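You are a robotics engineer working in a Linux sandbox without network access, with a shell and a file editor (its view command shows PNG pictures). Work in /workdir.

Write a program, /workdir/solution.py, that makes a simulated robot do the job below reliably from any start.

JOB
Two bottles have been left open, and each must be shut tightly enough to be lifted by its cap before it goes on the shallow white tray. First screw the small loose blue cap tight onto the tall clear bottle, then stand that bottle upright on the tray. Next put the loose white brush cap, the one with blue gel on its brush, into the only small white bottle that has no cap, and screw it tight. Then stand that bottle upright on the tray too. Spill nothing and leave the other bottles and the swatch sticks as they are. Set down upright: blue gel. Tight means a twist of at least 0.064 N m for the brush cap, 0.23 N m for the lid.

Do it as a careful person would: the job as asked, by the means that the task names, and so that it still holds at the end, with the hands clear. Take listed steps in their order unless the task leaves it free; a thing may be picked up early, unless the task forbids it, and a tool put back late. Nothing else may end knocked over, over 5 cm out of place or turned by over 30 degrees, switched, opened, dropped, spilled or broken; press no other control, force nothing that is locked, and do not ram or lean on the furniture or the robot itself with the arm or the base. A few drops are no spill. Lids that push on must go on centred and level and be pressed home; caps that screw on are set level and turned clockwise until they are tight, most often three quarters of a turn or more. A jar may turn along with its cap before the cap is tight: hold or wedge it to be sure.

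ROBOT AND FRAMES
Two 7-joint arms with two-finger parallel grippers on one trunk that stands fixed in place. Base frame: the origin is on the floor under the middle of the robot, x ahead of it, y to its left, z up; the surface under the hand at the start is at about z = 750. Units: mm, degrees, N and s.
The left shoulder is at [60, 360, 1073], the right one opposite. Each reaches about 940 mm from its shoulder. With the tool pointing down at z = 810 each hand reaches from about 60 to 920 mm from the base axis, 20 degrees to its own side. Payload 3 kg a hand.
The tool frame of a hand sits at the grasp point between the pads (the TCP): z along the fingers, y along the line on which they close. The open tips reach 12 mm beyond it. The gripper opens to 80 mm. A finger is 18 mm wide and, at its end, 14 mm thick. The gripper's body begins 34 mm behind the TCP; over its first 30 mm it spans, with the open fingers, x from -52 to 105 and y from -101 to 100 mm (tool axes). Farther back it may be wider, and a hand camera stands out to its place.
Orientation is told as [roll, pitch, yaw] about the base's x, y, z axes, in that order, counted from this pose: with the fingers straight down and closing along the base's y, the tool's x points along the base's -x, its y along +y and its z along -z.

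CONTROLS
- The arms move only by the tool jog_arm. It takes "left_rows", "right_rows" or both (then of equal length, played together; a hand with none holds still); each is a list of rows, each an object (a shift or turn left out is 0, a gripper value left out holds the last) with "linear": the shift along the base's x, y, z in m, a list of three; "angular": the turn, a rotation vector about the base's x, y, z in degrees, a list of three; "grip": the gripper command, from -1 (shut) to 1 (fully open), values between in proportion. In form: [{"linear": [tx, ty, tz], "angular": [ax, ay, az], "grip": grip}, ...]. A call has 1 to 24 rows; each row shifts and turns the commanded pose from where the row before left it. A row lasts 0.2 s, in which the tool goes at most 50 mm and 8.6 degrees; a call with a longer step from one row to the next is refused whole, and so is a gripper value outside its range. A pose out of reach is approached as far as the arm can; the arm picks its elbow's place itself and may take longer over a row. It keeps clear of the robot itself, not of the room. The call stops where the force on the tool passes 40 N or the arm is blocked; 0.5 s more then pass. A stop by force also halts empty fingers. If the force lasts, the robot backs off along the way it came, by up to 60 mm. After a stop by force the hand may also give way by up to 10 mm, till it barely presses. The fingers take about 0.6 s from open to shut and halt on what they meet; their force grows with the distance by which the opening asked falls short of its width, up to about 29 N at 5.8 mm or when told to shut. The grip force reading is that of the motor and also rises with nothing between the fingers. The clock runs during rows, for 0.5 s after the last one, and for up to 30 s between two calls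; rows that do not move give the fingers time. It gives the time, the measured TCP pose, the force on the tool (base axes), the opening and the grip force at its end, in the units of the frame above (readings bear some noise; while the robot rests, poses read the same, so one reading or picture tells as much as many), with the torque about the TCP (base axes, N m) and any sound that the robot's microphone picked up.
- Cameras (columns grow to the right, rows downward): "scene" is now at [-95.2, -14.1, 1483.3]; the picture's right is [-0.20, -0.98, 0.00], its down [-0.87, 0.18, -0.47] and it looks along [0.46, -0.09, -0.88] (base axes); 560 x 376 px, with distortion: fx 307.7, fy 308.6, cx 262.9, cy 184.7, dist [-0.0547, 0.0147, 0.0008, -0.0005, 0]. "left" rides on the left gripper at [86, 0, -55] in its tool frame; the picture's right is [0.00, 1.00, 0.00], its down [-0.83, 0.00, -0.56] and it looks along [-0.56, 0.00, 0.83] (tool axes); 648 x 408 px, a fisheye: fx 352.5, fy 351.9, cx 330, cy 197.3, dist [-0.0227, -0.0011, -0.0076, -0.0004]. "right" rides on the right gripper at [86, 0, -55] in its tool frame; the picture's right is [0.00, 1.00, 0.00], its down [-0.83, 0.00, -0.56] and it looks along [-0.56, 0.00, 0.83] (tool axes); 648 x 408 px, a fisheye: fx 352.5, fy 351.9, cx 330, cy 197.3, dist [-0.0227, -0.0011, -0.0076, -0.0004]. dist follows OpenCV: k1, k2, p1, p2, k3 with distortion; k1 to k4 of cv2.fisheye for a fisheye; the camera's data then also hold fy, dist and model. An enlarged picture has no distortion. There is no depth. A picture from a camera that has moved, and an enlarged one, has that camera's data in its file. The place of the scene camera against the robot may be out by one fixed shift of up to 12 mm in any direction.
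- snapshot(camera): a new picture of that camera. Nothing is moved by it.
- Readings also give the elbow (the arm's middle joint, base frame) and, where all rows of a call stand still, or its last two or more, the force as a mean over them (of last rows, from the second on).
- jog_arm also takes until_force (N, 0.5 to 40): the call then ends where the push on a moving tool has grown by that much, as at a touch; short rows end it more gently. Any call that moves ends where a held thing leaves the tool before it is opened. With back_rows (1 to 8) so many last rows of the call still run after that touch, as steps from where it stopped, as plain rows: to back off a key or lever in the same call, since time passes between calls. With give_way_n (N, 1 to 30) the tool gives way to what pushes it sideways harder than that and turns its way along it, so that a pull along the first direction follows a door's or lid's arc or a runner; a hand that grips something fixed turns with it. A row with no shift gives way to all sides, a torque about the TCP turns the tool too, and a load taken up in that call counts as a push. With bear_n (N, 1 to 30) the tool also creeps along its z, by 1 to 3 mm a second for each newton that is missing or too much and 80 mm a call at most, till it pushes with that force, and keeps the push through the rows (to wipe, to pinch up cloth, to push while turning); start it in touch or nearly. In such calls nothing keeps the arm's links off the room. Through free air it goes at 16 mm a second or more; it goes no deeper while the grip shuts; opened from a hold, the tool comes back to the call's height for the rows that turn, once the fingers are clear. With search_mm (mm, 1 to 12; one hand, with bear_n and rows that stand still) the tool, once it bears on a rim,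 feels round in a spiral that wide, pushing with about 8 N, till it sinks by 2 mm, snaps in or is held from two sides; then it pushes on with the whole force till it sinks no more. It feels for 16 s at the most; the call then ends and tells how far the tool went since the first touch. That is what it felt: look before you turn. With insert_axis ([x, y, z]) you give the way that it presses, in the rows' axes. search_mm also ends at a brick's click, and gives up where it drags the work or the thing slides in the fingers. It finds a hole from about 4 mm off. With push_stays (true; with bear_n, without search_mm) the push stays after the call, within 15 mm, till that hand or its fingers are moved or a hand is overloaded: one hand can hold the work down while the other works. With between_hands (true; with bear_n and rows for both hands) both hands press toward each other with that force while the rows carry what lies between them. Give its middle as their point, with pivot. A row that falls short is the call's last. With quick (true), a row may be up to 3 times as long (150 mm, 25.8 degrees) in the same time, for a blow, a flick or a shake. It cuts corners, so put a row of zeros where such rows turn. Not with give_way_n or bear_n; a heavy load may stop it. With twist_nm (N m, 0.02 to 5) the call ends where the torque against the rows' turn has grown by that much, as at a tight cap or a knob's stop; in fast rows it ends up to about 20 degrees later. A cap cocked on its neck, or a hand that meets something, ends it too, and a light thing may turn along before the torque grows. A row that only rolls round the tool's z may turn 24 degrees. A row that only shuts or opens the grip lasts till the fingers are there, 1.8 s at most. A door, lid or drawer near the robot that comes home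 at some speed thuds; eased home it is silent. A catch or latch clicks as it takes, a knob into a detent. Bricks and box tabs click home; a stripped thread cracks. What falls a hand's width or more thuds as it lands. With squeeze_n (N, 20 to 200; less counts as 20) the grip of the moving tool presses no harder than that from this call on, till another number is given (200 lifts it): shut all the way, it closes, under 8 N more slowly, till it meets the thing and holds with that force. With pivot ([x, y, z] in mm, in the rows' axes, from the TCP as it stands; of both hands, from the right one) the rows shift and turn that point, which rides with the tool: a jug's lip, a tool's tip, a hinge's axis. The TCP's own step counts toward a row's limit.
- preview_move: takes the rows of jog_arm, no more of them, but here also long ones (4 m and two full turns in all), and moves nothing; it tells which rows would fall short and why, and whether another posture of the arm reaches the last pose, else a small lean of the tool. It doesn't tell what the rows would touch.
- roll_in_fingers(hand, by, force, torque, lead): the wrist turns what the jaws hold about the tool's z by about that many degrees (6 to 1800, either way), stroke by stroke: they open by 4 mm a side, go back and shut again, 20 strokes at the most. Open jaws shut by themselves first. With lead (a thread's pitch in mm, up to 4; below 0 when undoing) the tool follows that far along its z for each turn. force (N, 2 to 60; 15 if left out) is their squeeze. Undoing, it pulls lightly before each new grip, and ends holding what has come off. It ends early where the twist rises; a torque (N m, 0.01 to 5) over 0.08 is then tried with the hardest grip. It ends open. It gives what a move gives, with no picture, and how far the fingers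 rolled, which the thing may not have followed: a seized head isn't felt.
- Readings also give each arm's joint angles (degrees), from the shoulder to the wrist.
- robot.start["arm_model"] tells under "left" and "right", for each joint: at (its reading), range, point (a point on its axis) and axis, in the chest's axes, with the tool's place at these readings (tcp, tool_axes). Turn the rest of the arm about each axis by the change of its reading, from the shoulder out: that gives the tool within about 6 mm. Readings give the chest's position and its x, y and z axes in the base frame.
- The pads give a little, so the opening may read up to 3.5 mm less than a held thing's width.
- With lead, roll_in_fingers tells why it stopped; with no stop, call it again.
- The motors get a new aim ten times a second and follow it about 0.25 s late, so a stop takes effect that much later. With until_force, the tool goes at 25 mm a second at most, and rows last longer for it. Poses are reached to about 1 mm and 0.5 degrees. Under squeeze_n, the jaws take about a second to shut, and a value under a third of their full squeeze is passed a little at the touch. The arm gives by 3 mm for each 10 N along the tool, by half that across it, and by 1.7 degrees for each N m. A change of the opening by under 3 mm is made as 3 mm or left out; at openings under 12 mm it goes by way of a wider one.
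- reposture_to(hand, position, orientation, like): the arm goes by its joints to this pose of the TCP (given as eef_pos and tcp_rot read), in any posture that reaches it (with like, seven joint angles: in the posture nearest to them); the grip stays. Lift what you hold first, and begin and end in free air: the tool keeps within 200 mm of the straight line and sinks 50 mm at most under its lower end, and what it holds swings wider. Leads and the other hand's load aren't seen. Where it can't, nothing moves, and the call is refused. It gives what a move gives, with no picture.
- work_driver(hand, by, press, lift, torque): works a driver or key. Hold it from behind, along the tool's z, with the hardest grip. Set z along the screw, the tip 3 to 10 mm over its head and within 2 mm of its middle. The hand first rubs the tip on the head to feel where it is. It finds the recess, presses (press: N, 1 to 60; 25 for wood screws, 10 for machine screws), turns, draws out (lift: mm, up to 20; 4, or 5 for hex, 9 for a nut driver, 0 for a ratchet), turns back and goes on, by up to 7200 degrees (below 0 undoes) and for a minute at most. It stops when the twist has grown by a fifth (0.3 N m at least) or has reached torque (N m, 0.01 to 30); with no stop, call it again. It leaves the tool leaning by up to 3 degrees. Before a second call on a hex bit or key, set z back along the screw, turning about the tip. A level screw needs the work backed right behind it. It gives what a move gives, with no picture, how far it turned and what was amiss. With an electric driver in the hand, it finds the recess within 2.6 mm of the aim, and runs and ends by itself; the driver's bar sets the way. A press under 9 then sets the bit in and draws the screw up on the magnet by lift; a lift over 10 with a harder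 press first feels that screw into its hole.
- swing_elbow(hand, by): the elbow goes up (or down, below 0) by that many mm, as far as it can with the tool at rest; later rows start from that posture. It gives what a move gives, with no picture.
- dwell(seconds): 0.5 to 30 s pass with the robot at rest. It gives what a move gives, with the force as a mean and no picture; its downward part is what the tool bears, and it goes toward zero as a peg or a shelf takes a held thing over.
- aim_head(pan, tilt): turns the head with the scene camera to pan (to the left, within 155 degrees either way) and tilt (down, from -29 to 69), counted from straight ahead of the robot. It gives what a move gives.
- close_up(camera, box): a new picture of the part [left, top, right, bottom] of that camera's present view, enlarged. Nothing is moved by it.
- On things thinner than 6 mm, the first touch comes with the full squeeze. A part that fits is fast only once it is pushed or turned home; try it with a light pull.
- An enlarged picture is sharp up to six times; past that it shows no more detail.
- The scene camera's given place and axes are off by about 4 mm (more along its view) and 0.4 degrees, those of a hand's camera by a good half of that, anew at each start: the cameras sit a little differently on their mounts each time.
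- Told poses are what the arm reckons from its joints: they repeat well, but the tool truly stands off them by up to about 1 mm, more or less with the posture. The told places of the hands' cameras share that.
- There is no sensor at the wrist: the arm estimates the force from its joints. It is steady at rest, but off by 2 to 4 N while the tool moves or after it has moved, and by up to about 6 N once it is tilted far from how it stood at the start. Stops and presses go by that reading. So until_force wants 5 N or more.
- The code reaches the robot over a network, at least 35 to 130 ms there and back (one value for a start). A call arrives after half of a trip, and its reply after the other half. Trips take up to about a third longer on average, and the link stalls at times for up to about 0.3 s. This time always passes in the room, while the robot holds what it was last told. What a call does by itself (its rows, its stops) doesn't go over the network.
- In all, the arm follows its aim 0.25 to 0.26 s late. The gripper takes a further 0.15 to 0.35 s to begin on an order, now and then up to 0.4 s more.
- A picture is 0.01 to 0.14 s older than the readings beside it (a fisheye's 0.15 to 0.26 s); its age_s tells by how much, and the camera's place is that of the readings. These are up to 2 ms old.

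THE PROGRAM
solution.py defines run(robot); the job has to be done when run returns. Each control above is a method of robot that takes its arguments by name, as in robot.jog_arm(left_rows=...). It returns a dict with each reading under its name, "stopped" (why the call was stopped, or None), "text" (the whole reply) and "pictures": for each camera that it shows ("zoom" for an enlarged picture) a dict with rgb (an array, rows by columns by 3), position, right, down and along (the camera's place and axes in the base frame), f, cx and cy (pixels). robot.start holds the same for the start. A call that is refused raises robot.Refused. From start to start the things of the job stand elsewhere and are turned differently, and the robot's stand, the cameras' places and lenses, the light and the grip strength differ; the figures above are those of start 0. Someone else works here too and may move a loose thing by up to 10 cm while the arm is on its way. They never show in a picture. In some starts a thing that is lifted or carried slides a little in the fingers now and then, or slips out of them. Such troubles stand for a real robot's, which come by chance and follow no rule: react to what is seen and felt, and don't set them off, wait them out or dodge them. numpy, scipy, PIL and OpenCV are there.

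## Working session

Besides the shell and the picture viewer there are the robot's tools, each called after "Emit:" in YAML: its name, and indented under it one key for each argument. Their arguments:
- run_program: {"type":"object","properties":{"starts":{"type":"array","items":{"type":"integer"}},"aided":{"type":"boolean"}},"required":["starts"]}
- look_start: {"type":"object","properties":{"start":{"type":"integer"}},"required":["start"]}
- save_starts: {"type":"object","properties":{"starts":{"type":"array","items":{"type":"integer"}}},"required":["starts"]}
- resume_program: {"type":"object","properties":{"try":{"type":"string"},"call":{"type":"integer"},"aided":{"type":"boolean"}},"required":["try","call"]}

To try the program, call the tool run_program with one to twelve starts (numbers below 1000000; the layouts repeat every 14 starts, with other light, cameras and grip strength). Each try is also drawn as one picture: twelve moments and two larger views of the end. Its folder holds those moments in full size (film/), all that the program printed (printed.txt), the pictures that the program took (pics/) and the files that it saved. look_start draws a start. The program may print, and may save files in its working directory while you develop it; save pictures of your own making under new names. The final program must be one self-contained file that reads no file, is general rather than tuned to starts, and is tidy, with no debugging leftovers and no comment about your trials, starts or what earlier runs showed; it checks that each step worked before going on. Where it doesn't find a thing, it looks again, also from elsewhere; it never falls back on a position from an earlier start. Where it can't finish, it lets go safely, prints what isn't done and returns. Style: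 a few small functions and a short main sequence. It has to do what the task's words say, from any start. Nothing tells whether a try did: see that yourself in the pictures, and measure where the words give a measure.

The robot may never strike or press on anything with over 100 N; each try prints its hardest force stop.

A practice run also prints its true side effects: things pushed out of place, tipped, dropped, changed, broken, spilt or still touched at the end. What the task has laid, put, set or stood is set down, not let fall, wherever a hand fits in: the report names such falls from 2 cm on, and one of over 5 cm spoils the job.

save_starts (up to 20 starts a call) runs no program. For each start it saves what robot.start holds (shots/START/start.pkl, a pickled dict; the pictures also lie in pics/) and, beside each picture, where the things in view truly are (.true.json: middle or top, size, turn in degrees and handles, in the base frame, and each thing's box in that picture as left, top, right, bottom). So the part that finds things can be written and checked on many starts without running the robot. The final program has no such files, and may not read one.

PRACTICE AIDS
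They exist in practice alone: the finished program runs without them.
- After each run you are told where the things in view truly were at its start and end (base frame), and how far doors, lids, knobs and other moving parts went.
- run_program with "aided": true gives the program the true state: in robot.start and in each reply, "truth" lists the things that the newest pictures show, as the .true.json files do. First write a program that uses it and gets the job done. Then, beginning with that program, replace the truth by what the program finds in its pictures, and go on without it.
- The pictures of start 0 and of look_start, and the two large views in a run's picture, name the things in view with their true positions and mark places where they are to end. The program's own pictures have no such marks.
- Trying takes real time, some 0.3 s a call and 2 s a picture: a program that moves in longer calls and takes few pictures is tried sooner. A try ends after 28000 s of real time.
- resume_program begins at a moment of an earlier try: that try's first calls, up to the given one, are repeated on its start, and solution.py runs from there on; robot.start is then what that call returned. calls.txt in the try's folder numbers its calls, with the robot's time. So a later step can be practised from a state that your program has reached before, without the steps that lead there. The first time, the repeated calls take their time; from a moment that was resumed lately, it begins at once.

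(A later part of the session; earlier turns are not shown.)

Emit:
run_program:
  starts: [143,144,145,146,147,148,149,150,151,152,153,154]
  aided: true

```text
start 143: the program ran to its end; ended at 556 s after 467 calls; force stops 0; side effects: none; picture: runs/042_start143/film.png
truly, at the start (base frame, mm): cleanser refill bottle middle [416.0, 45.0, 824.0], turned -96.0 degrees; white swatch tray middle [356.0, -121.0, 756.0], turned -176.0 degrees; blue gel bottle middle [654.0, 211.0, 777.0], turned -4.0 degrees; brush cap middle [578.0, 226.0, 760.0], turned -47.0 degrees; green swatch stick middle [581.0, 187.0, 753.0], turned -177.0 degrees; brush cap middle [681.0, 154.0, 793.0], turned -117.0 degrees; remover dispenser lid middle [692.0, -175.0, 850.0], turned to 0.0 degrees (shut 0.0, open 125.0); cleanser dispenser lid middle [682.0, -75.0, 850.0], turned to 0.0 degrees (shut 0.0, open 125.0); blue swatch stick middle [636.0, 292.0, 753.0], turned -119.0 degrees; lid middle [350.0, 130.0, 758.0], turned -90.0 degrees; brush cap middle [725.0, 276.0, 793.0], turned -102.0 degrees; flowered work mat middle [658.0, 220.0, 751.0], turned -90.0 degrees; brush cap middle [694.0, 101.0, 793.0], turned -50.0 degrees; pink swatch stick middle [578.0, 78.0, 753.0], turned -179.0 degrees; green gel bottle middle [681.0, 154.0, 777.0], turned -117.0 degrees; drill switch middle [535.0, -259.0, 773.0], slid to 0.0 (shut 0.0, open 7.0)
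truly, at the end (base frame, mm): cleanser refill bottle middle [312.0, -127.0, 828.0], turned -95.0 degrees; white swatch tray middle [356.0, -121.0, 756.0], turned -176.0 degrees; blue gel bottle middle [411.0, -120.0, 780.0], turned 62.0 degrees; dusting brush middle [580.0, -450.0, 787.0], turned -90.0 degrees; ninety-nine second button middle [675.0, 559.0, 843.0], slid to -0.0 (shut 0.0, open 2.0); emery board middle [515.0, -455.0, 752.0], turned -89.0 degrees; sixty second button middle [675.0, 595.0, 843.0], slid to -0.0 (shut 0.0, open 2.0); thirty second button middle [675.0, 631.0, 843.0], slid to -0.0 (shut 0.0, open 2.0); yellow swatch stick middle [595.0, 426.0, 753.0], turned 179.0 degrees; brush pot middle [665.0, -425.0, 793.0], turned -90.0 degrees; drill bit middle [535.0, -355.0, 760.0], turned to -0.0 degrees (shut 0.0, open 360.0); gel curing lamp middle [730.0, 595.0, 796.0], turned -90.0 degrees; buffing block middle [595.0, -310.0, 762.0], turned -86.0 degrees; curing lamp tray middle [707.0, 595.0, 762.0], slid to 0.0 (shut 0.0, open 125.0); drill switch middle [535.0, -259.0, 773.0], slid to 0.0 (shut 0.0, open 7.0); brush cap middle [765.0, 405.0, 793.0], turned -102.0 degrees
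truly, parts that move: remover dispenser lid turns from 0 (shut) to 125 (open) degrees: 0 at the start, 0 to 0 on the way, 0 at the end; cleanser dispenser lid turns from 0 (shut) to 125 (open) degrees: 0 at the start, 0 to 0 on the way, 0 at the end; drill switch slides from 0 (shut) to 7 (open) mm: 0 at the start, 0 to 0 on the way, 0 at the end; ninety-nine second button slides from 0 (shut) to 2 (open) mm: -0 at the start, -0 to -0 on the way, -0 at the end; sixty second button slides from 0 (shut) to 2 (open) mm: -0 at the start, -0 to -0 on the way, -0 at the end; thirty second button slides from 0 (shut) to 2 (open) mm: -0 at the start, -0 to -0 on the way, -0 at the end; drill bit turns from 0 (shut) to 360 (open) degrees: -0 at the start, -0 to -0 on the way, -0 at the end; curing lamp tray slides from 0 (shut) to 125 (open) mm: 0 at the start, 0 to 0 on the way, 0 at the end
Both bottles are shut and on the tray.

start 144: the program ran to its end; ended at 564 s after 472 calls; force stops 0; side effects: none; picture: runs/042_start144/film.png
truly, at the start (base frame, mm): cleanser refill bottle middle [382.0, -49.0, 824.0], turned 140.0 degrees; white swatch tray middle [315.0, -287.0, 756.0], turned 149.0 degrees; blue gel bottle middle [654.0, 211.0, 777.0], turned -4.0 degrees; remover dispenser lid middle [692.0, -175.0, 850.0], turned to 0.0 degrees (shut 0.0, open 125.0); cleanser dispenser lid middle [682.0, -75.0, 850.0], turned to 0.0 degrees (shut 0.0, open 125.0); remover dispenser middle [695.0, -175.0, 800.0], turned -90.0 degrees; drill switch middle [535.0, -259.0, 773.0], slid to 0.0 (shut 0.0, open 7.0); glass brush dish middle [605.0, -215.0, 768.0], turned -90.0 degrees; brush cap middle [578.0, 226.0, 760.0], turned -47.0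 degrees; nail drill middle [535.0, -270.0, 760.0], turned -90.0 degrees; cleanser dispenser middle [685.0, -75.0, 800.0], turned -90.0 degrees; buffing block middle [595.0, -310.0, 762.0], turned -86.0 degrees; lint-free wipe middle [539.0, -141.0, 750.0], its own corners [[511.0, -106.0, 750.0], [505.0, -168.0, 751.0], [567.0, -176.0, 750.0], [573.0, -114.0, 751.0]], 100% lying open; green swatch stick middle [581.0, 187.0, 753.0], turned -177.0 degrees; brush cap middle [681.0, 154.0, 793.0], turned -117.0 degrees; nail art brush middle [647.0, -303.0, 754.0], turned -87.0 degrees
truly, at the end (base frame, mm): cleanser refill bottle middle [351.0, -312.0, 828.0], turned 139.0 degrees; white swatch tray middle [315.0, -287.0, 756.0], turned 149.0 degrees; blue gel bottle middle [264.0, -265.0, 780.0], turned 57.0 degrees; lid middle [351.0, -312.0, 897.0], turned 130.0 degrees; dusting brush middle [580.0, -450.0, 787.0], turned -90.0 degrees; ninety-nine second button middle [675.0, 559.0, 843.0], slid to -0.0 (shut 0.0, open 2.0); emery board middle [515.0, -455.0, 752.0], turned -89.0 degrees; sixty second button middle [675.0, 595.0, 843.0], slid to -0.0 (shut 0.0, open 2.0); thirty second button middle [675.0, 631.0, 843.0], slid to -0.0 (shut 0.0, open 2.0); yellow swatch stick middle [595.0, 426.0, 753.0], turned 179.0 degrees; brush pot middle [665.0, -425.0, 793.0], turned -90.0 degrees; drill bit middle [535.0, -355.0, 760.0], turned to -0.0 degrees (shut 0.0, open 360.0); gel curing lamp middle [730.0, 595.0, 796.0], turned -90.0 degrees; buffing block middle [595.0, -310.0, 762.0], turned -86.0 degrees; curing lamp tray middle [707.0, 595.0, 762.0], slid to 0.0 (shut 0.0, open 125.0); drill switch middle [535.0, -259.0, 773.0], slid to 0.0 (shut 0.0,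 open 7.0)
truly, parts that move: remover dispenser lid turns from 0 (shut) to 125 (open) degrees: 0 at the start, 0 to 0 on the way, 0 at the end; cleanser dispenser lid turns from 0 (shut) to 125 (open) degrees: 0 at the start, 0 to 0 on the way, 0 at the end; drill switch slides from 0 (shut) to 7 (open) mm: 0 at the start, 0 to 0 on the way, 0 at the end; ninety-nine second button slides from 0 (shut) to 2 (open) mm: -0 at the start, -0 to -0 on the way, -0 at the end; sixty second button slides from 0 (shut) to 2 (open) mm: -0 at the start, -0 to -0 on the way, -0 at the end; drill bit turns from 0 (shut) to 360 (open) degrees: -0 at the start, -0 to -0 on the way, -0 at the end; thirty second button slides from 0 (shut) to 2 (open) mm: -0 at the start, -0 to -0 on the way, -0 at the end; curing lamp tray slides from 0 (shut) to 125 (open) mm: 0 at the start, 0 to 0 on the way, 0 at the end
Both bottles are shut and on the tray.

start 145: the program ran to its end; ended at 707 s after 586 calls; force stops 0; side effects: none; picture: runs/042_start145/film.png
truly, at the start (base frame, mm): cleanser refill bottle middle [422.0, 34.0, 824.0], turned -53.0 degrees; white swatch tray middle [394.0, -168.0, 756.0], turned -11.0 degrees; blue gel bottle middle [654.0, 261.0, 777.0], turned -4.0 degrees; remover dispenser lid middle [692.0, -125.0, 850.0], turned to 0.0 degrees (shut 0.0, open 125.0); cleanser dispenser lid middle [682.0, -25.0, 850.0], turned to 0.0 degrees (shut 0.0, open 125.0); remover dispenser middle [695.0, -125.0, 800.0], turned -90.0 degrees; cleanser dispenser middle [685.0, -25.0, 800.0], turned -90.0 degrees; mixer cup middle [835.0, -60.0, 816.0], slid to -0.0 (shut 0.0, open 4.0); glass brush dish middle [605.0, -165.0, 768.0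], turned -90.0 degrees; mixer switch middle [793.0, -60.0, 785.0], turned to -12.0 degrees (shut -12.0, open 12.0); brush cap middle [578.0, 276.0, 760.0], turned -47.0 degrees; drill switch middle [535.0, -209.0, 773.0], slid to 0.0 (shut 0.0, open 7.0); lid middle [350.0, 180.0, 758.0], turned -90.0 degrees; tips drawer middle [936.0, -251.0, 878.0], slid to 0.0 (shut 0.0, open 115.0); buffing block middle [595.0, -260.0, 762.0], turned -86.0 degrees; green swatch stick middle [581.0, 237.0, 753.0], turned -177.0 degrees
truly, at the end (base frame, mm): cleanser refill bottle middle [349.0, -164.0, 828.0], turned -56.0 degrees; white swatch tray middle [394.0, -168.0, 756.0], turned -11.0 degrees; blue gel bottle middle [447.0, -183.0, 780.0], turned 65.0 degrees; dusting brush middle [580.0, -400.0, 787.0], turned -90.0 degrees; ninety-nine second button middle [675.0, 609.0, 843.0], slid to -0.0 (shut 0.0, open 2.0); yellow swatch stick middle [595.0, 476.0, 753.0], turned 179.0 degrees; emery board middle [515.0, -405.0, 752.0], turned -89.0 degrees; sixty second button middle [675.0, 645.0, 843.0], slid to -0.0 (shut 0.0, open 2.0); thirty second button middle [675.0, 681.0, 843.0], slid to -0.0 (shut 0.0, open 2.0); brush pot middle [665.0, -375.0, 793.0], turned -90.0 degrees; drill bit middle [535.0, -305.0, 760.0], turned to -0.0 degrees (shut 0.0, open 360.0); blue swatch stick middle [636.0, 342.0, 753.0], turned -119.0 degrees; brush cap middle [765.0, 455.0, 793.0], turned -102.0 degrees; brush cap middle [726.0, 326.0, 793.0], turned -102.0 degrees; gel curing lamp middle [730.0, 645.0, 796.0], turned -90.0 degrees; green swatch stick middle [581.0, 237.0, 753.0], turned -178.0 degrees
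truly, parts that move: remover dispenser lid turns from 0 (shut) to 125 (open) degrees: 0 at the start, 0 to 0 on the way, 0 at the end; cleanser dispenser lid turns from 0 (shut) to 125 (open) degrees: 0 at the start, 0 to 0 on the way, 0 at the end; mixer cup slides from 0 (shut) to 4 (open) mm: -0 at the start, -0 to -0 on the way, -0 at the end; mixer switch turns from -12 (shut) to 12 (open) degrees: -12 at the start, -12 to -12 on the way, -12 at the end; drill switch slides from 0 (shut) to 7 (open) mm: 0 at the start, 0 to 0 on the way, 0 at the end; tips drawer slides from 0 (shut) to 115 (open) mm: 0 at the start, 0 to 0 on the way, 0 at the end; ninety-nine second button slides from 0 (shut) to 2 (open) mm: -0 at the start, -0 to -0 on the way, -0 at the end; sixty second button slides from 0 (shut) to 2 (open) mm: -0 at the start, -0 to -0 on the way, -0 at the end
Could not put the lid on the clear bottle: a thing slipped out of the fingers.
Could not stand the clear bottle on the tray: a thing slipped out of the fingers.
Both bottles are shut and on the tray.

start 146: the program ran to its end; ended at 543 s after 456 calls; force stops 0; side effects: none; picture: runs/042_start146/film.png
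truly, at the start (base frame, mm): cleanser refill bottle middle [283.0, 75.0, 824.0], turned -85.0 degrees; white swatch tray middle [317.0, -119.0, 756.0], turned -19.0 degrees; blue gel bottle middle [604.0, 261.0, 777.0], turned -4.0 degrees; remover dispenser lid middle [642.0, -125.0, 850.0], turned to 0.0 degrees (shut 0.0, open 125.0); cleanser dispenser lid middle [632.0, -25.0, 850.0], turned to 0.0 degrees (shut 0.0, open 125.0); remover dispenser middle [646.0, -125.0, 800.0], turned -90.0 degrees; cleanser dispenser middle [636.0, -25.0, 800.0], turned -90.0 degrees; glass brush dish middle [555.0, -165.0, 768.0], turned -90.0 degrees; drill switch middle [485.0, -209.0, 773.0], slid to 0.0 (shut 0.0, open 7.0); lint-free wipe middle [489.0, -91.0, 750.0], its own corners [[461.0, -56.0, 750.0], [455.0, -118.0, 751.0], [517.0, -126.0, 750.0], [523.0, -64.0, 751.0]], 100% lying open; nail drill middle [485.0, -220.0, 760.0], turned -90.0 degrees; lint-free wipe middle [506.0, -16.0, 750.0], its own corners [[472.0, 13.0, 750.0], [478.0, -48.0, 750.0], [540.0, -45.0, 750.0], [534.0, 17.0, 750.0]], 100% lying open; buffing block middle [545.0, -260.0, 762.0], turned -86.0 degrees; brush cap middle [528.0, 276.0, 760.0], turned -47.0 degrees; nail art brush middle [597.0, -252.0, 754.0], turned -87.0 degrees; mixer switch middle [743.0, -60.0, 785.0], turned to -12.0 degrees (shut -12.0, open 12.0)
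truly, at the end (base frame, mm): cleanser refill bottle middle [273.0, -105.0, 828.0], turned -85.0 degrees; white swatch tray middle [317.0, -119.0, 756.0], turned -19.0 degrees; blue gel bottle middle [366.0, -139.0, 780.0], turned 57.0 degrees; ninety-nine second button middle [625.0, 609.0, 843.0], slid to -0.0 (shut 0.0, open 2.0); sixty second button middle [625.0, 645.0, 843.0], slid to -0.0 (shut 0.0, open 2.0); dusting brush middle [530.0, -400.0, 787.0], turned -90.0 degrees; yellow swatch stick middle [545.0, 476.0, 753.0], turned 179.0 degrees; thirty second button middle [625.0, 681.0, 843.0], slid to -0.0 (shut 0.0, open 2.0); emery board middle [465.0, -405.0, 752.0], turned -89.0 degrees; brush pot middle [615.0, -375.0, 793.0], turned -90.0 degrees; brush cap middle [715.0, 455.0, 793.0], turned -102.0 degrees; blue swatch stick middle [586.0, 342.0, 753.0], turned -119.0 degrees; brush cap middle [675.0, 326.0, 793.0], turned -102.0 degrees; gel curing lamp middle [680.0, 645.0, 796.0], turned -90.0 degrees; drill bit middle [485.0, -305.0, 760.0], turned to -0.0 degrees (shut 0.0, open 360.0); brush cap middle [728.0, 390.0, 793.0], turned -100.0 degrees
truly, parts that move: remover dispenser lid turns from 0 (shut) to 125 (open) degrees: 0 at the start, 0 to 0 on the way, 0 at the end; cleanser dispenser lid turns from 0 (shut) to 125 (open) degrees: 0 at the start, 0 to 0 on the way, 0 at the end; drill switch slides from 0 (shut) to 7 (open) mm: 0 at the start, 0 to 0 on the way, 0 at the end; mixer switch turns from -12 (shut) to 12 (open) degrees: -12 at the start, -12 to -12 on the way, -12 at the end; ninety-nine second button slides from 0 (shut) to 2 (open) mm: -0 at the start, -0 to -0 on the way, -0 at the end; sixty second button slides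 from 0 (shut) to 2 (open) mm: -0 at the start, -0 to -0 on the way, -0 at the end; thirty second button slides from 0 (shut) to 2 (open) mm: -0 at the start, -0 to -0 on the way, -0 at the end; drill bit turns from 0 (shut) to 360 (open) degrees: -0 at the start, -0 to -0 on the way, -0 at the end
Both bottles are shut and on the tray.

start 147: the program ran to its end; ended at 562 s after 447 calls; force stops 0; side effects: none; picture: runs/042_start147/film.png
truly, at the start (base frame, mm): cleanser refill bottle middle [272.0, 0.0, 824.0], turned 96.0 degrees; white swatch tray middle [336.0, -210.0, 756.0], turned -163.0 degrees; blue gel bottle middle [604.0, 211.0, 777.0], turned -4.0 degrees; light bar middle [865.0, 340.0, 1077.0], turned to 0.0 degrees (shut 0.0, open 40.0); remover dispenser lid middle [642.0, -175.0, 850.0], turned to 0.0 degrees (shut 0.0, open 125.0); cleanser dispenser lid middle [632.0, -75.0, 850.0], turned to 0.0 degrees (shut 0.0, open 125.0); drill switch middle [485.0, -259.0, 773.0], slid to 0.0 (shut 0.0, open 7.0); remover dispenser middle [645.0, -175.0, 800.0], turned -90.0 degrees; glass brush dish middle [555.0, -215.0, 768.0], turned -90.0 degrees; nail drill middle [485.0, -270.0, 760.0], turned -90.0 degrees; lint-free wipe middle [489.0, -141.0, 750.0], its own corners [[461.0, -106.0, 750.0], [455.0, -168.0, 751.0], [517.0, -176.0, 750.0], [523.0, -114.0, 751.0]], 100% lying open; brush cap middle [675.0, 276.0, 793.0], turned -102.0 degrees; cleanser dispenser middle [635.0, -75.0, 800.0], turned -90.0 degrees; buffing block middle [545.0, -310.0, 762.0], turned -86.0 degrees; brush cap middle [728.0, 340.0, 793.0], turned -100.0 degrees; lint-free wipe middle [506.0, -66.0, 750.0], its own corners [[472.0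, -37.0, 750.0], [478.0, -99.0, 750.0], [540.0, -95.0, 750.0], [534.0, -33.0, 750.0]], 100% lying open
truly, at the end (base frame, mm): cleanser refill bottle middle [293.0, -222.0, 828.0], turned 96.0 degrees; white swatch tray middle [336.0, -210.0, 756.0], turned -163.0 degrees; blue gel bottle middle [386.0, -193.0, 780.0], turned 58.0 degrees; ninety-nine second button middle [625.0, 559.0, 843.0], slid to -0.0 (shut 0.0, open 2.0); sixty second button middle [625.0, 595.0, 843.0], slid to -0.0 (shut 0.0, open 2.0); dusting brush middle [530.0, -450.0, 787.0], turned -90.0 degrees; thirty second button middle [625.0, 631.0, 843.0], slid to -0.0 (shut 0.0, open 2.0); emery board middle [465.0, -455.0, 752.0], turned -89.0 degrees; yellow swatch stick middle [545.0, 426.0, 753.0], turned 179.0 degrees; brush pot middle [615.0, -425.0, 793.0], turned -90.0 degrees; drill bit middle [485.0, -355.0, 760.0], turned to -0.0 degrees (shut 0.0, open 360.0); gel curing lamp middle [680.0, 595.0, 796.0], turned -90.0 degrees; curing lamp tray middle [657.0, 595.0, 762.0], slid to 0.0 (shut 0.0, open 125.0); brush cap middle [715.0, 405.0, 793.0], turned -102.0 degrees; lid middle [293.0, -222.0, 897.0], turned 152.0 degrees; buffing block middle [545.0, -310.0, 762.0], turned -86.0 degrees
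truly, parts that move: light bar turns from 0 (shut) to 40 (open) degrees: 0 at the start, 0 to 0 on the way, 0 at the end; remover dispenser lid turns from 0 (shut) to 125 (open) degrees: 0 at the start, 0 to 0 on the way, 0 at the end; cleanser dispenser lid turns from 0 (shut) to 125 (open) degrees: 0 at the start, 0 to 0 on the way, 0 at the end; drill switch slides from 0 (shut) to 7 (open) mm: 0 at the start, 0 to 0 on the way, 0 at the end; ninety-nine second button slides from 0 (shut) to 2 (open) mm: -0 at the start, -0 to -0 on the way, -0 at the end; sixty second button slides from 0 (shut) to 2 (open) mm: -0 at the start, -0 to -0 on the way, -0 at the end; thirty second button slides from 0 (shut) to 2 (open) mm: -0 at the start, -0 to -0 on the way, -0 at the end; drill bit turns from 0 (shut) to 360 (open) degrees: -0 at the start, -0 to -0 on the way, -0 at the end
Both bottles are shut and on the tray.

start 148: the program ran to its end; ended at 557 s after 446 calls; force stops 0; side effects: none; picture: runs/042_start148/film.png
truly, at the start (base frame, mm): cleanser refill bottle middle [380.0, -27.0, 824.0], turned -138.0 degrees; white swatch tray middle [314.0, -286.0, 756.0], turned -117.0 degrees; blue gel bottle middle [654.0, 211.0, 777.0], turned -4.0 degrees; remover dispenser lid middle [692.0, -175.0, 850.0], turned to 0.0 degrees (shut 0.0, open 125.0); light bar middle [915.0, 341.0, 1077.0], turned to 0.0 degrees (shut 0.0, open 40.0); cleanser dispenser lid middle [682.0, -75.0, 850.0], turned to 0.0 degrees (shut 0.0, open 125.0); brush cap middle [681.0, 154.0, 793.0], turned -117.0 degrees; brush cap middle [725.0, 276.0, 793.0], turned -102.0 degrees; drill switch middle [535.0, -259.0, 773.0], slid to 0.0 (shut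 0.0, open 7.0); brush cap middle [693.0, 101.0, 793.0], turned -50.0 degrees; remover dispenser middle [696.0, -175.0, 800.0], turned -90.0 degrees; glass brush dish middle [605.0, -215.0, 768.0], turned -90.0 degrees; nail drill middle [535.0, -270.0, 760.0], turned -90.0 degrees; brush cap middle [578.0, 226.0, 760.0], turned -47.0 degrees; buffing block middle [595.0, -310.0, 762.0], turned -86.0 degrees; brush cap middle [788.0, 200.0, 793.0], turned -74.0 degrees
truly, at the end (base frame, mm): cleanser refill bottle middle [291.0, -331.0, 828.0], turned -139.0 degrees; white swatch tray middle [314.0, -286.0, 756.0], turned -117.0 degrees; blue gel bottle middle [335.0, -243.0, 780.0], turned 55.0 degrees; lid middle [291.0, -331.0, 898.0], turned 132.0 degrees; dusting brush middle [580.0, -450.0, 787.0], turned -90.0 degrees; ninety-nine second button middle [675.0, 559.0, 843.0], slid to -0.0 (shut 0.0, open 2.0); emery board middle [515.0, -455.0, 752.0], turned -89.0 degrees; sixty second button middle [675.0, 595.0, 843.0], slid to -0.0 (shut 0.0, open 2.0); thirty second button middle [675.0, 631.0, 843.0], slid to -0.0 (shut 0.0, open 2.0); yellow swatch stick middle [595.0, 426.0, 753.0], turned 179.0 degrees; brush pot middle [665.0, -425.0, 793.0], turned -90.0 degrees; drill bit middle [535.0, -355.0, 760.0], turned to -0.0 degrees (shut 0.0, open 360.0); gel curing lamp middle [730.0, 595.0, 796.0], turned -90.0 degrees; buffing block middle [595.0, -310.0, 762.0], turned -86.0 degrees; brush cap middle [335.0, -243.0, 796.0], turned -96.0 degrees; curing lamp tray middle [707.0, 595.0, 762.0], slid to 0.0 (shut 0.0, open 125.0)
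truly, parts that move: remover dispenser lid turns from 0 (shut) to 125 (open) degrees: 0 at the start, 0 to 0 on the way, 0 at the end; light bar turns from 0 (shut) to 40 (open) degrees: 0 at the start, 0 to 0 on the way, 0 at the end; cleanser dispenser lid turns from 0 (shut) to 125 (open) degrees: 0 at the start, 0 to 0 on the way, 0 at the end; drill switch slides from 0 (shut) to 7 (open) mm: 0 at the start, 0 to 0 on the way, 0 at the end; ninety-nine second button slides from 0 (shut) to 2 (open) mm: -0 at the start, -0 to -0 on the way, -0 at the end; sixty second button slides from 0 (shut) to 2 (open) mm: -0 at the start, -0 to -0 on the way, -0 at the end; thirty second button slides from 0 (shut) to 2 (open) mm: -0 at the start, -0 to -0 on the way, -0 at the end; drill bit turns from 0 (shut) to 360 (open) degrees: -0 at the start, -0 to -0 on the way, -0 at the end
Both bottles are shut and on the tray.

start 149: the program ran to its end; ended at 576 s after 447 calls; force stops 0; side effects: none; picture: runs/042_start149/film.png
truly, at the start (base frame, mm): cleanser refill bottle middle [383.0, -39.0, 824.0], turned 38.0 degrees; white swatch tray middle [387.0, -210.0, 756.0], turned 100.0 degrees; blue gel bottle middle [704.0, 161.0, 777.0], turned -4.0 degrees; brush cap middle [775.0, 225.0, 793.0], turned -102.0 degrees; brush cap middle [731.0, 104.0, 793.0], turned -117.0 degrees; brush cap middle [828.0, 290.0, 793.0], turned -100.0 degrees; blue swatch stick middle [686.0, 242.0, 753.0], turned -119.0 degrees; brush cap middle [628.0, 176.0, 760.0], turned -47.0 degrees; brush cap middle [815.0, 355.0, 793.0], turned -102.0 degrees; remover dispenser lid middle [742.0, -225.0, 850.0], turned to 0.0 degrees (shut 0.0, open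 125.0); pink gel bottle middle [775.0, 225.0, 777.0], turned -102.0 degrees; cleanser dispenser lid middle [732.0, -125.0, 850.0], turned to 0.0 degrees (shut 0.0, open 125.0); brush cap middle [838.0, 150.0, 793.0], turned -74.0 degrees; brush cap middle [743.0, 51.0, 793.0], turned -50.0 degrees; flowered work mat middle [708.0, 170.0, 751.0], turned -90.0 degrees; green swatch stick middle [631.0, 137.0, 753.0], turned -177.0 degrees
truly, at the end (base frame, mm): cleanser refill bottle middle [394.0, -256.0, 828.0], turned 37.0 degrees; white swatch tray middle [387.0, -210.0, 756.0], turned 100.0 degrees; blue gel bottle middle [377.0, -157.0, 780.0], turned 56.0 degrees; dusting brush middle [630.0, -500.0, 787.0], turned -90.0 degrees; emery board middle [565.0, -505.0, 752.0], turned -89.0 degrees; lid middle [394.0, -256.0, 897.0], turned 148.0 degrees; ninety-nine second button middle [725.0, 509.0, 843.0], slid to -0.0 (shut 0.0, open 2.0); drill bit middle [585.0, -405.0, 760.0], turned to -0.0 degrees (shut 0.0, open 360.0); sixty second button middle [725.0, 545.0, 843.0], slid to -0.0 (shut 0.0, open 2.0); thirty second button middle [725.0, 581.0, 843.0], slid to -0.0 (shut 0.0, open 2.0); brush pot middle [715.0, -475.0, 793.0], turned -90.0 degrees; yellow swatch stick middle [645.0, 376.0, 753.0], turned 179.0 degrees; drill switch middle [585.0, -309.0, 773.0], slid to 0.0 (shut 0.0, open 7.0); buffing block middle [645.0, -360.0, 762.0], turned -86.0 degrees; nail drill middle [585.0, -320.0, 760.0], turned -90.0 degrees
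truly, parts that move: remover dispenser lid turns from 0 (shut) to 125 (open) degrees: 0 at the start, 0 to 0 on the way, 0 at the end; cleanser dispenser lid turns from 0 (shut) to 125 (open) degrees: 0 at the start, 0 to 0 on the way, 0 at the end; light bar turns from 0 (shut) to 40 (open) degrees: 0 at the start, 0 to 0 on the way, 0 at the end; drill switch slides from 0 (shut) to 7 (open) mm: 0 at the start, 0 to 0 on the way, 0 at the end; ninety-nine second button slides from 0 (shut) to 2 (open) mm: -0 at the start, -0 to -0 on the way, -0 at the end; sixty second button slides from 0 (shut) to 2 (open) mm: -0 at the start, -0 to -0 on the way, -0 at the end; thirty second button slides from 0 (shut) to 2 (open) mm: -0 at the start, -0 to -0 on the way, -0 at the end; drill bit turns from 0 (shut) to 360 (open) degrees: -0 at the start, -0 to -0 on the way, -0 at the end
Both bottles are shut and on the tray.

start 150: the program ran to its end; ended at 588 s after 466 calls; force stops 0; side effects: none; picture: runs/042_start150/film.png
truly, at the start (base frame, mm): cleanser refill bottle middle [421.0, 64.0, 824.0], turned 111.0 degrees; white swatch tray middle [366.0, -94.0, 756.0], turned -93.0 degrees; blue gel bottle middle [654.0, 261.0, 777.0], turned -4.0 degrees; remover dispenser lid middle [692.0, -125.0, 850.0], turned to 0.0 degrees (shut 0.0, open 125.0); cleanser dispenser lid middle [682.0, -25.0, 850.0], turned to 0.0 degrees (shut 0.0, open 125.0); remover dispenser middle [695.0, -125.0, 800.0], turned -90.0 degrees; cleanser dispenser middle [685.0, -25.0, 800.0], turned -90.0 degrees; glass brush dish middle [605.0, -165.0, 768.0], turned -90.0 degrees; mixer cup middle [835.0, -60.0, 816.0], slid to -0.0 (shut 0.0, open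 4.0); brush cap middle [578.0, 276.0, 760.0], turned -47.0 degrees; mixer switch middle [793.0, -60.0, 785.0], turned to -12.0 degrees (shut -12.0, open 12.0); brush cap middle [725.0, 326.0, 793.0], turned -102.0 degrees; drill switch middle [535.0, -209.0, 773.0], slid to 0.0 (shut 0.0, open 7.0); brush cap middle [681.0, 204.0, 793.0], turned -117.0 degrees; blue swatch stick middle [636.0, 342.0, 753.0], turned -119.0 degrees; yellow swatch stick middle [595.0, 476.0, 753.0], turned 179.0 degrees
truly, at the end (base frame, mm): cleanser refill bottle middle [361.0, -140.0, 828.0], turned 110.0 degrees; white swatch tray middle [366.0, -94.0, 756.0], turned -93.0 degrees; blue gel bottle middle [369.0, -41.0, 780.0], turned 57.0 degrees; dusting brush middle [580.0, -400.0, 787.0], turned -90.0 degrees; ninety-nine second button middle [675.0, 609.0, 843.0], slid to -0.0 (shut 0.0, open 2.0); yellow swatch stick middle [595.0, 476.0, 753.0], turned 179.0 degrees; emery board middle [515.0, -405.0, 752.0], turned -89.0 degrees; sixty second button middle [675.0, 645.0, 843.0], slid to -0.0 (shut 0.0, open 2.0); thirty second button middle [675.0, 681.0, 843.0], slid to -0.0 (shut 0.0, open 2.0); brush pot middle [665.0, -375.0, 793.0], turned -90.0 degrees; drill bit middle [535.0, -305.0, 760.0], turned to -0.0 degrees (shut 0.0, open 360.0); blue swatch stick middle [636.0, 342.0, 753.0], turned -119.0 degrees; brush cap middle [765.0, 455.0, 793.0], turned -102.0 degrees; brush cap middle [726.0, 325.0, 793.0], turned -102.0 degrees; gel curing lamp middle [730.0, 645.0, 796.0], turned -90.0 degrees; green swatch stick middle [581.0, 237.0, 753.0], turned -177.0 degrees
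truly, parts that move: remover dispenser lid turns from 0 (shut) to 125 (open) degrees: 0 at the start, 0 to 0 on the way, 0 at the end; cleanser dispenser lid turns from 0 (shut) to 125 (open) degrees: 0 at the start, 0 to 0 on the way, 0 at the end; mixer cup slides from 0 (shut) to 4 (open) mm: -0 at the start, -0 to -0 on the way, -0 at the end; mixer switch turns from -12 (shut) to 12 (open) degrees: -12 at the start, -12 to -12 on the way, -12 at the end; drill switch slides from 0 (shut) to 7 (open) mm: 0 at the start, 0 to 0 on the way, 0 at the end; ninety-nine second button slides from 0 (shut) to 2 (open) mm: -0 at the start, -0 to -0 on the way, -0 at the end; sixty second button slides from 0 (shut) to 2 (open) mm: -0 at the start, -0 to -0 on the way, -0 at the end; thirty second button slides from 0 (shut) to 2 (open) mm: -0 at the start, -0 to -0 on the way, -0 at the end
Both bottles are shut and on the tray.

start 151: the program ran to its end; ended at 575 s after 463 calls; force stops 0; side effects: none; picture: runs/042_start151/film.png
truly, at the start (base frame, mm): cleanser refill bottle middle [445.0, 41.0, 824.0], turned -162.0 degrees; white swatch tray middle [364.0, -247.0, 756.0], turned 159.0 degrees; blue gel bottle middle [654.0, 261.0, 777.0], turned -4.0 degrees; remover dispenser lid middle [692.0, -125.0, 850.0], turned to 0.0 degrees (shut 0.0, open 125.0); cleanser dispenser lid middle [682.0, -25.0, 850.0], turned to 0.0 degrees (shut 0.0, open 125.0); brush cap middle [681.0, 204.0, 793.0], turned -117.0 degrees; remover dispenser middle [695.0, -125.0, 800.0], turned -90.0 degrees; brush cap middle [725.0, 326.0, 793.0], turned -102.0 degrees; brush cap middle [694.0, 151.0, 793.0], turned -50.0 degrees; brush cap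 middle [578.0, 276.0, 760.0], turned -47.0 degrees; cleanser dispenser middle [685.0, -25.0, 800.0], turned -90.0 degrees; green swatch stick middle [581.0, 237.0, 753.0], turned -177.0 degrees; glass brush dish middle [605.0, -165.0, 768.0], turned -90.0 degrees; green gel bottle middle [681.0, 204.0, 777.0], turned -117.0 degrees; blue swatch stick middle [636.0, 342.0, 753.0], turned -119.0 degrees; brush cap middle [788.0, 250.0, 793.0], turned -74.0 degrees
truly, at the end (base frame, mm): cleanser refill bottle middle [322.0, -229.0, 828.0], turned -161.0 degrees; white swatch tray middle [364.0, -247.0, 756.0], turned 159.0 degrees; blue gel bottle middle [416.0, -264.0, 780.0], turned 56.0 degrees; dusting brush middle [580.0, -400.0, 787.0], turned -90.0 degrees; ninety-nine second button middle [675.0, 609.0, 843.0], slid to -0.0 (shut 0.0, open 2.0); yellow swatch stick middle [595.0, 476.0, 753.0], turned 179.0 degrees; emery board middle [515.0, -405.0, 752.0], turned -89.0 degrees; sixty second button middle [675.0, 645.0, 843.0], slid to -0.0 (shut 0.0, open 2.0); thirty second button middle [675.0, 681.0, 843.0], slid to -0.0 (shut 0.0, open 2.0); lid middle [322.0, -229.0, 897.0], turned 106.0 degrees; brush cap middle [416.0, -264.0, 796.0], turned -94.0 degrees; brush pot middle [665.0, -375.0, 793.0], turned -90.0 degrees; drill bit middle [535.0, -305.0, 760.0], turned to -0.0 degrees (shut 0.0, open 360.0); blue swatch stick middle [636.0, 342.0, 753.0], turned -119.0 degrees; brush cap middle [765.0, 455.0, 793.0], turned -102.0 degrees; brush cap middle [726.0, 326.0, 793.0], turned -102.0 degrees
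truly, parts that move: remover dispenser lid turns from 0 (shut) to 125 (open) degrees: 0 at the start, 0 to 0 on the way, 0 at the end; cleanser dispenser lid turns from 0 (shut) to 125 (open) degrees: 0 at the start, 0 to 0 on the way, 0 at the end; mixer cup slides from 0 (shut) to 4 (open) mm: -0 at the start, -0 to -0 on the way, -0 at the end; mixer switch turns from -12 (shut) to 12 (open) degrees: -12 at the start, -12 to -12 on the way, -12 at the end; drill switch slides from 0 (shut) to 7 (open) mm: 0 at the start, 0 to 0 on the way, 0 at the end; tips drawer slides from 0 (shut) to 115 (open) mm: 0 at the start, 0 to 0 on the way, 0 at the end; ninety-nine second button slides from 0 (shut) to 2 (open) mm: -0 at the start, -0 to -0 on the way, -0 at the end; sixty second button slides from 0 (shut) to 2 (open) mm: -0 at the start, -0 to -0 on the way, -0 at the end
Both bottles are shut and on the tray.

start 152: the program ran to its end; ended at 599 s after 463 calls; force stops 0; side effects: none; picture: runs/042_start152/film.png
truly, at the start (base frame, mm): cleanser refill bottle middle [361.0, 5.0, 824.0], turned -90.0 degrees; white swatch tray middle [304.0, -243.0, 756.0], turned 101.0 degrees; blue gel bottle middle [654.0, 261.0, 777.0], turned -4.0 degrees; remover dispenser lid middle [692.0, -125.0, 850.0], turned to 0.0 degrees (shut 0.0, open 125.0); cleanser dispenser lid middle [682.0, -25.0, 850.0], turned to 0.0 degrees (shut 0.0, open 125.0); brush cap middle [725.0, 326.0, 793.0], turned -102.0 degrees; brush cap middle [578.0, 276.0, 760.0], turned -47.0 degrees; blue swatch stick middle [636.0, 342.0, 753.0], turned -119.0 degrees; yellow swatch stick middle [595.0, 476.0, 753.0], turned 179.0 degrees; brush cap middle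 [681.0, 204.0, 793.0], turned -117.0 degrees; green swatch stick middle [581.0, 237.0, 753.0], turned -177.0 degrees; brush cap middle [778.0, 390.0, 793.0], turned -100.0 degrees; remover dispenser middle [696.0, -125.0, 800.0], turned -90.0 degrees; brush cap middle [765.0, 455.0, 793.0], turned -102.0 degrees; flowered work mat middle [658.0, 270.0, 751.0], turned -90.0 degrees; ninety-nine second button middle [675.0, 609.0, 843.0], slid to -0.0 (shut 0.0, open 2.0)
truly, at the end (base frame, mm): cleanser refill bottle middle [315.0, -290.0, 828.0], turned -90.0 degrees; white swatch tray middle [304.0, -243.0, 756.0], turned 101.0 degrees; blue gel bottle middle [296.0, -193.0, 780.0], turned 64.0 degrees; lid middle [315.0, -290.0, 898.0], turned 144.0 degrees; dusting brush middle [580.0, -400.0, 787.0], turned -90.0 degrees; ninety-nine second button middle [675.0, 609.0, 843.0], slid to -0.0 (shut 0.0, open 2.0); yellow swatch stick middle [595.0, 476.0, 753.0], turned 179.0 degrees; emery board middle [515.0, -405.0, 752.0], turned -89.0 degrees; sixty second button middle [675.0, 645.0, 843.0], slid to -0.0 (shut 0.0, open 2.0); thirty second button middle [675.0, 681.0, 843.0], slid to -0.0 (shut 0.0, open 2.0); brush pot middle [665.0, -375.0, 793.0], turned -90.0 degrees; drill bit middle [535.0, -305.0, 760.0], turned to -0.0 degrees (shut 0.0, open 360.0); blue swatch stick middle [636.0, 342.0, 753.0], turned -119.0 degrees; brush cap middle [765.0, 455.0, 793.0], turned -102.0 degrees; brush cap middle [725.0, 326.0, 793.0], turned -102.0 degrees; gel curing lamp middle [730.0, 645.0, 796.0], turned -90.0 degrees
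truly, parts that move: remover dispenser lid turns from 0 (shut) to 125 (open) degrees: 0 at the start, 0 to 0 on the way, 0 at the end; cleanser dispenser lid turns from 0 (shut) to 125 (open) degrees: 0 at the start, 0 to 0 on the way, 0 at the end; ninety-nine second button slides from 0 (shut) to 2 (open) mm: -0 at the start, -0 to -0 on the way, -0 at the end; drill switch slides from 0 (shut) to 7 (open) mm: 0 at the start, 0 to 0 on the way, 0 at the end; sixty second button slides from 0 (shut) to 2 (open) mm: -0 at the start, -0 to -0 on the way, -0 at the end; thirty second button slides from 0 (shut) to 2 (open) mm: -0 at the start, -0 to -0 on the way, -0 at the end; drill bit turns from 0 (shut) to 360 (open) degrees: -0 at the start, -0 to -0 on the way, -0 at the end
Both bottles are shut and on the tray.

start 153: the program ran to its end; ended at 546 s after 453 calls; force stops 0; side effects: none; picture: runs/042_start153/film.png
truly, at the start (base frame, mm): cleanser refill bottle middle [512.0, -15.0, 824.0], turned 25.0 degrees; white swatch tray middle [364.0, -207.0, 756.0], turned -107.0 degrees; blue gel bottle middle [704.0, 211.0, 777.0], turned -4.0 degrees; remover dispenser lid middle [742.0, -175.0, 850.0], turned to 0.0 degrees (shut 0.0, open 125.0); cleanser dispenser lid middle [732.0, -75.0, 850.0], turned to 0.0 degrees (shut 0.0, open 125.0); remover dispenser middle [745.0, -175.0, 800.0], turned -90.0 degrees; drill switch middle [585.0, -259.0, 773.0], slid to 0.0 (shut 0.0, open 7.0); glass brush dish middle [655.0, -215.0, 768.0], turned -90.0 degrees; brush cap middle [775.0, 275.0, 793.0], turned -102.0 degrees; cleanser dispenser middle [735.0, -75.0, 800.0], turned -90.0 degrees; nail drill middle [585.0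, -270.0, 760.0], turned -90.0 degrees; brush cap middle [731.0, 154.0, 793.0], turned -117.0 degrees; lint-free wipe middle [589.0, -141.0, 750.0], its own corners [[561.0, -106.0, 750.0], [555.0, -168.0, 751.0], [617.0, -176.0, 750.0], [623.0, -114.0, 751.0]], 100% lying open; brush cap middle [628.0, 226.0, 760.0], turned -47.0 degrees; buffing block middle [645.0, -310.0, 762.0], turned -86.0 degrees; blue swatch stick middle [686.0, 292.0, 753.0], turned -119.0 degrees
truly, at the end (base frame, mm): cleanser refill bottle middle [346.0, -250.0, 828.0], turned 24.0 degrees; white swatch tray middle [364.0, -207.0, 756.0], turned -107.0 degrees; blue gel bottle middle [376.0, -157.0, 780.0], turned 62.0 degrees; dusting brush middle [630.0, -450.0, 787.0], turned -90.0 degrees; emery board middle [565.0, -455.0, 752.0], turned -89.0 degrees; lid middle [346.0, -250.0, 897.0], turned 103.0 degrees; ninety-nine second button middle [725.0, 559.0, 843.0], slid to -0.0 (shut 0.0, open 2.0); sixty second button middle [725.0, 595.0, 843.0], slid to -0.0 (shut 0.0, open 2.0); yellow swatch stick middle [645.0, 426.0, 753.0], turned 179.0 degrees; thirty second button middle [725.0, 631.0, 843.0], slid to -0.0 (shut 0.0, open 2.0); drill bit middle [585.0, -355.0, 760.0], turned to -0.0 degrees (shut 0.0, open 360.0); brush pot middle [715.0, -425.0, 793.0], turned -90.0 degrees; buffing block middle [645.0, -310.0, 762.0], turned -86.0 degrees
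truly, parts that move: remover dispenser lid turns from 0 (shut) to 125 (open) degrees: 0 at the start, 0 to 0 on the way, 0 at the end; cleanser dispenser lid turns from 0 (shut) to 125 (open) degrees: 0 at the start, 0 to 0 on the way, 0 at the end; drill switch slides from 0 (shut) to 7 (open) mm: 0 at the start, 0 to 0 on the way, 0 at the end; drill bit turns from 0 (shut) to 360 (open) degrees: -0 at the start, -0 to -0 on the way, -0 at the end; mixer switch turns from -12 (shut) to 12 (open) degrees: -12 at the start, -12 to -12 on the way, -12 at the end; ninety-nine second button slides from 0 (shut) to 2 (open) mm: -0 at the start, -0 to -0 on the way, -0 at the end; sixty second button slides from 0 (shut) to 2 (open) mm: -0 at the start, -0 to -0 on the way, -0 at the end; thirty second button slides from 0 (shut) to 2 (open) mm: -0 at the start, -0 to -0 on the way, -0 at the end
Both bottles are shut and on the tray.

start 154: the program ran to its end; ended at 574 s after 479 calls; force stops 0; side effects: none; picture: runs/042_start154/film.png
truly, at the start (base frame, mm): cleanser refill bottle middle [369.0, 104.0, 824.0], turned 104.0 degrees; white swatch tray middle [385.0, -39.0, 756.0], turned 3.0 degrees; blue gel bottle middle [704.0, 261.0, 777.0], turned -4.0 degrees; lint-free wipe middle [589.0, -91.0, 750.0], its own corners [[561.0, -56.0, 750.0], [555.0, -118.0, 751.0], [617.0, -126.0, 750.0], [623.0, -64.0, 751.0]], 100% lying open; cleanser dispenser lid middle [732.0, -25.0, 850.0], turned to 0.0 degrees (shut 0.0, open 125.0); lint-free wipe middle [606.0, -16.0, 750.0], its own corners [[572.0, 13.0, 750.0], [578.0, -48.0, 750.0], [640.0, -45.0, 750.0], [634.0, 17.0, 750.0]], 100% lying open; drill switch middle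 [585.0, -209.0, 773.0], slid to 0.0 (shut 0.0, open 7.0); remover dispenser lid middle [742.0, -125.0, 850.0], turned to 0.0 degrees (shut 0.0, open 125.0); nail drill middle [585.0, -220.0, 760.0], turned -90.0 degrees; purple swatch stick middle [626.0, 65.0, 753.0], turned -178.0 degrees; brush cap middle [628.0, 276.0, 760.0], turned -47.0 degrees; glass brush dish middle [655.0, -165.0, 768.0], turned -90.0 degrees; cleanser dispenser middle [736.0, -25.0, 800.0], turned -90.0 degrees; orange swatch stick middle [632.0, 97.0, 753.0], turned 178.0 degrees; green swatch stick middle [631.0, 237.0, 753.0], turned -177.0 degrees; lid middle [400.0, 180.0, 758.0], turned -90.0 degrees
truly, at the end (base frame, mm): cleanser refill bottle middle [338.0, -45.0, 828.0], turned 104.0 degrees; white swatch tray middle [385.0, -40.0, 756.0], turned 3.0 degrees; blue gel bottle middle [436.0, -40.0, 780.0], turned 64.0 degrees; dusting brush middle [630.0, -400.0, 787.0], turned -90.0 degrees; emery board middle [565.0, -405.0, 752.0], turned -89.0 degrees; yellow swatch stick middle [645.0, 476.0, 753.0], turned 179.0 degrees; ninety-nine second button middle [725.0, 609.0, 843.0], slid to -0.0 (shut 0.0, open 2.0); sixty second button middle [725.0, 645.0, 843.0], slid to -0.0 (shut 0.0, open 2.0); thirty second button middle [725.0, 681.0, 843.0], slid to -0.0 (shut 0.0, open 2.0); drill bit middle [585.0, -305.0, 760.0], turned to -0.0 degrees (shut 0.0, open 360.0); brush pot middle [715.0, -375.0, 793.0], turned -90.0 degrees; blue swatch stick middle [686.0, 342.0, 753.0], turned -119.0 degrees
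truly, parts that move: cleanser dispenser lid turns from 0 (shut) to 125 (open) degrees: 0 at the start, 0 to 0 on the way, 0 at the end; drill switch slides from 0 (shut) to 7 (open) mm: 0 at the start, 0 to 0 on the way, 0 at the end; remover dispenser lid turns from 0 (shut) to 125 (open) degrees: 0 at the start, 0 to 0 on the way, 0 at the end; ninety-nine second button slides from 0 (shut) to 2 (open) mm: -0 at the start, -0 to -0 on the way, -0 at the end; sixty second button slides from 0 (shut) to 2 (open) mm: -0 at the start, -0 to -0 on the way, -0 at the end; thirty second button slides from 0 (shut) to 2 (open) mm: -0 at the start, -0 to -0 on the way, -0 at the end; drill bit turns from 0 (shut) to 360 (open) degrees: -0 at the start, -0 to -0 on the way, -0 at the end
Could not stand the clear bottle on the tray: a thing slipped out of the fingers.
Both bottles are shut and on the tray.
```

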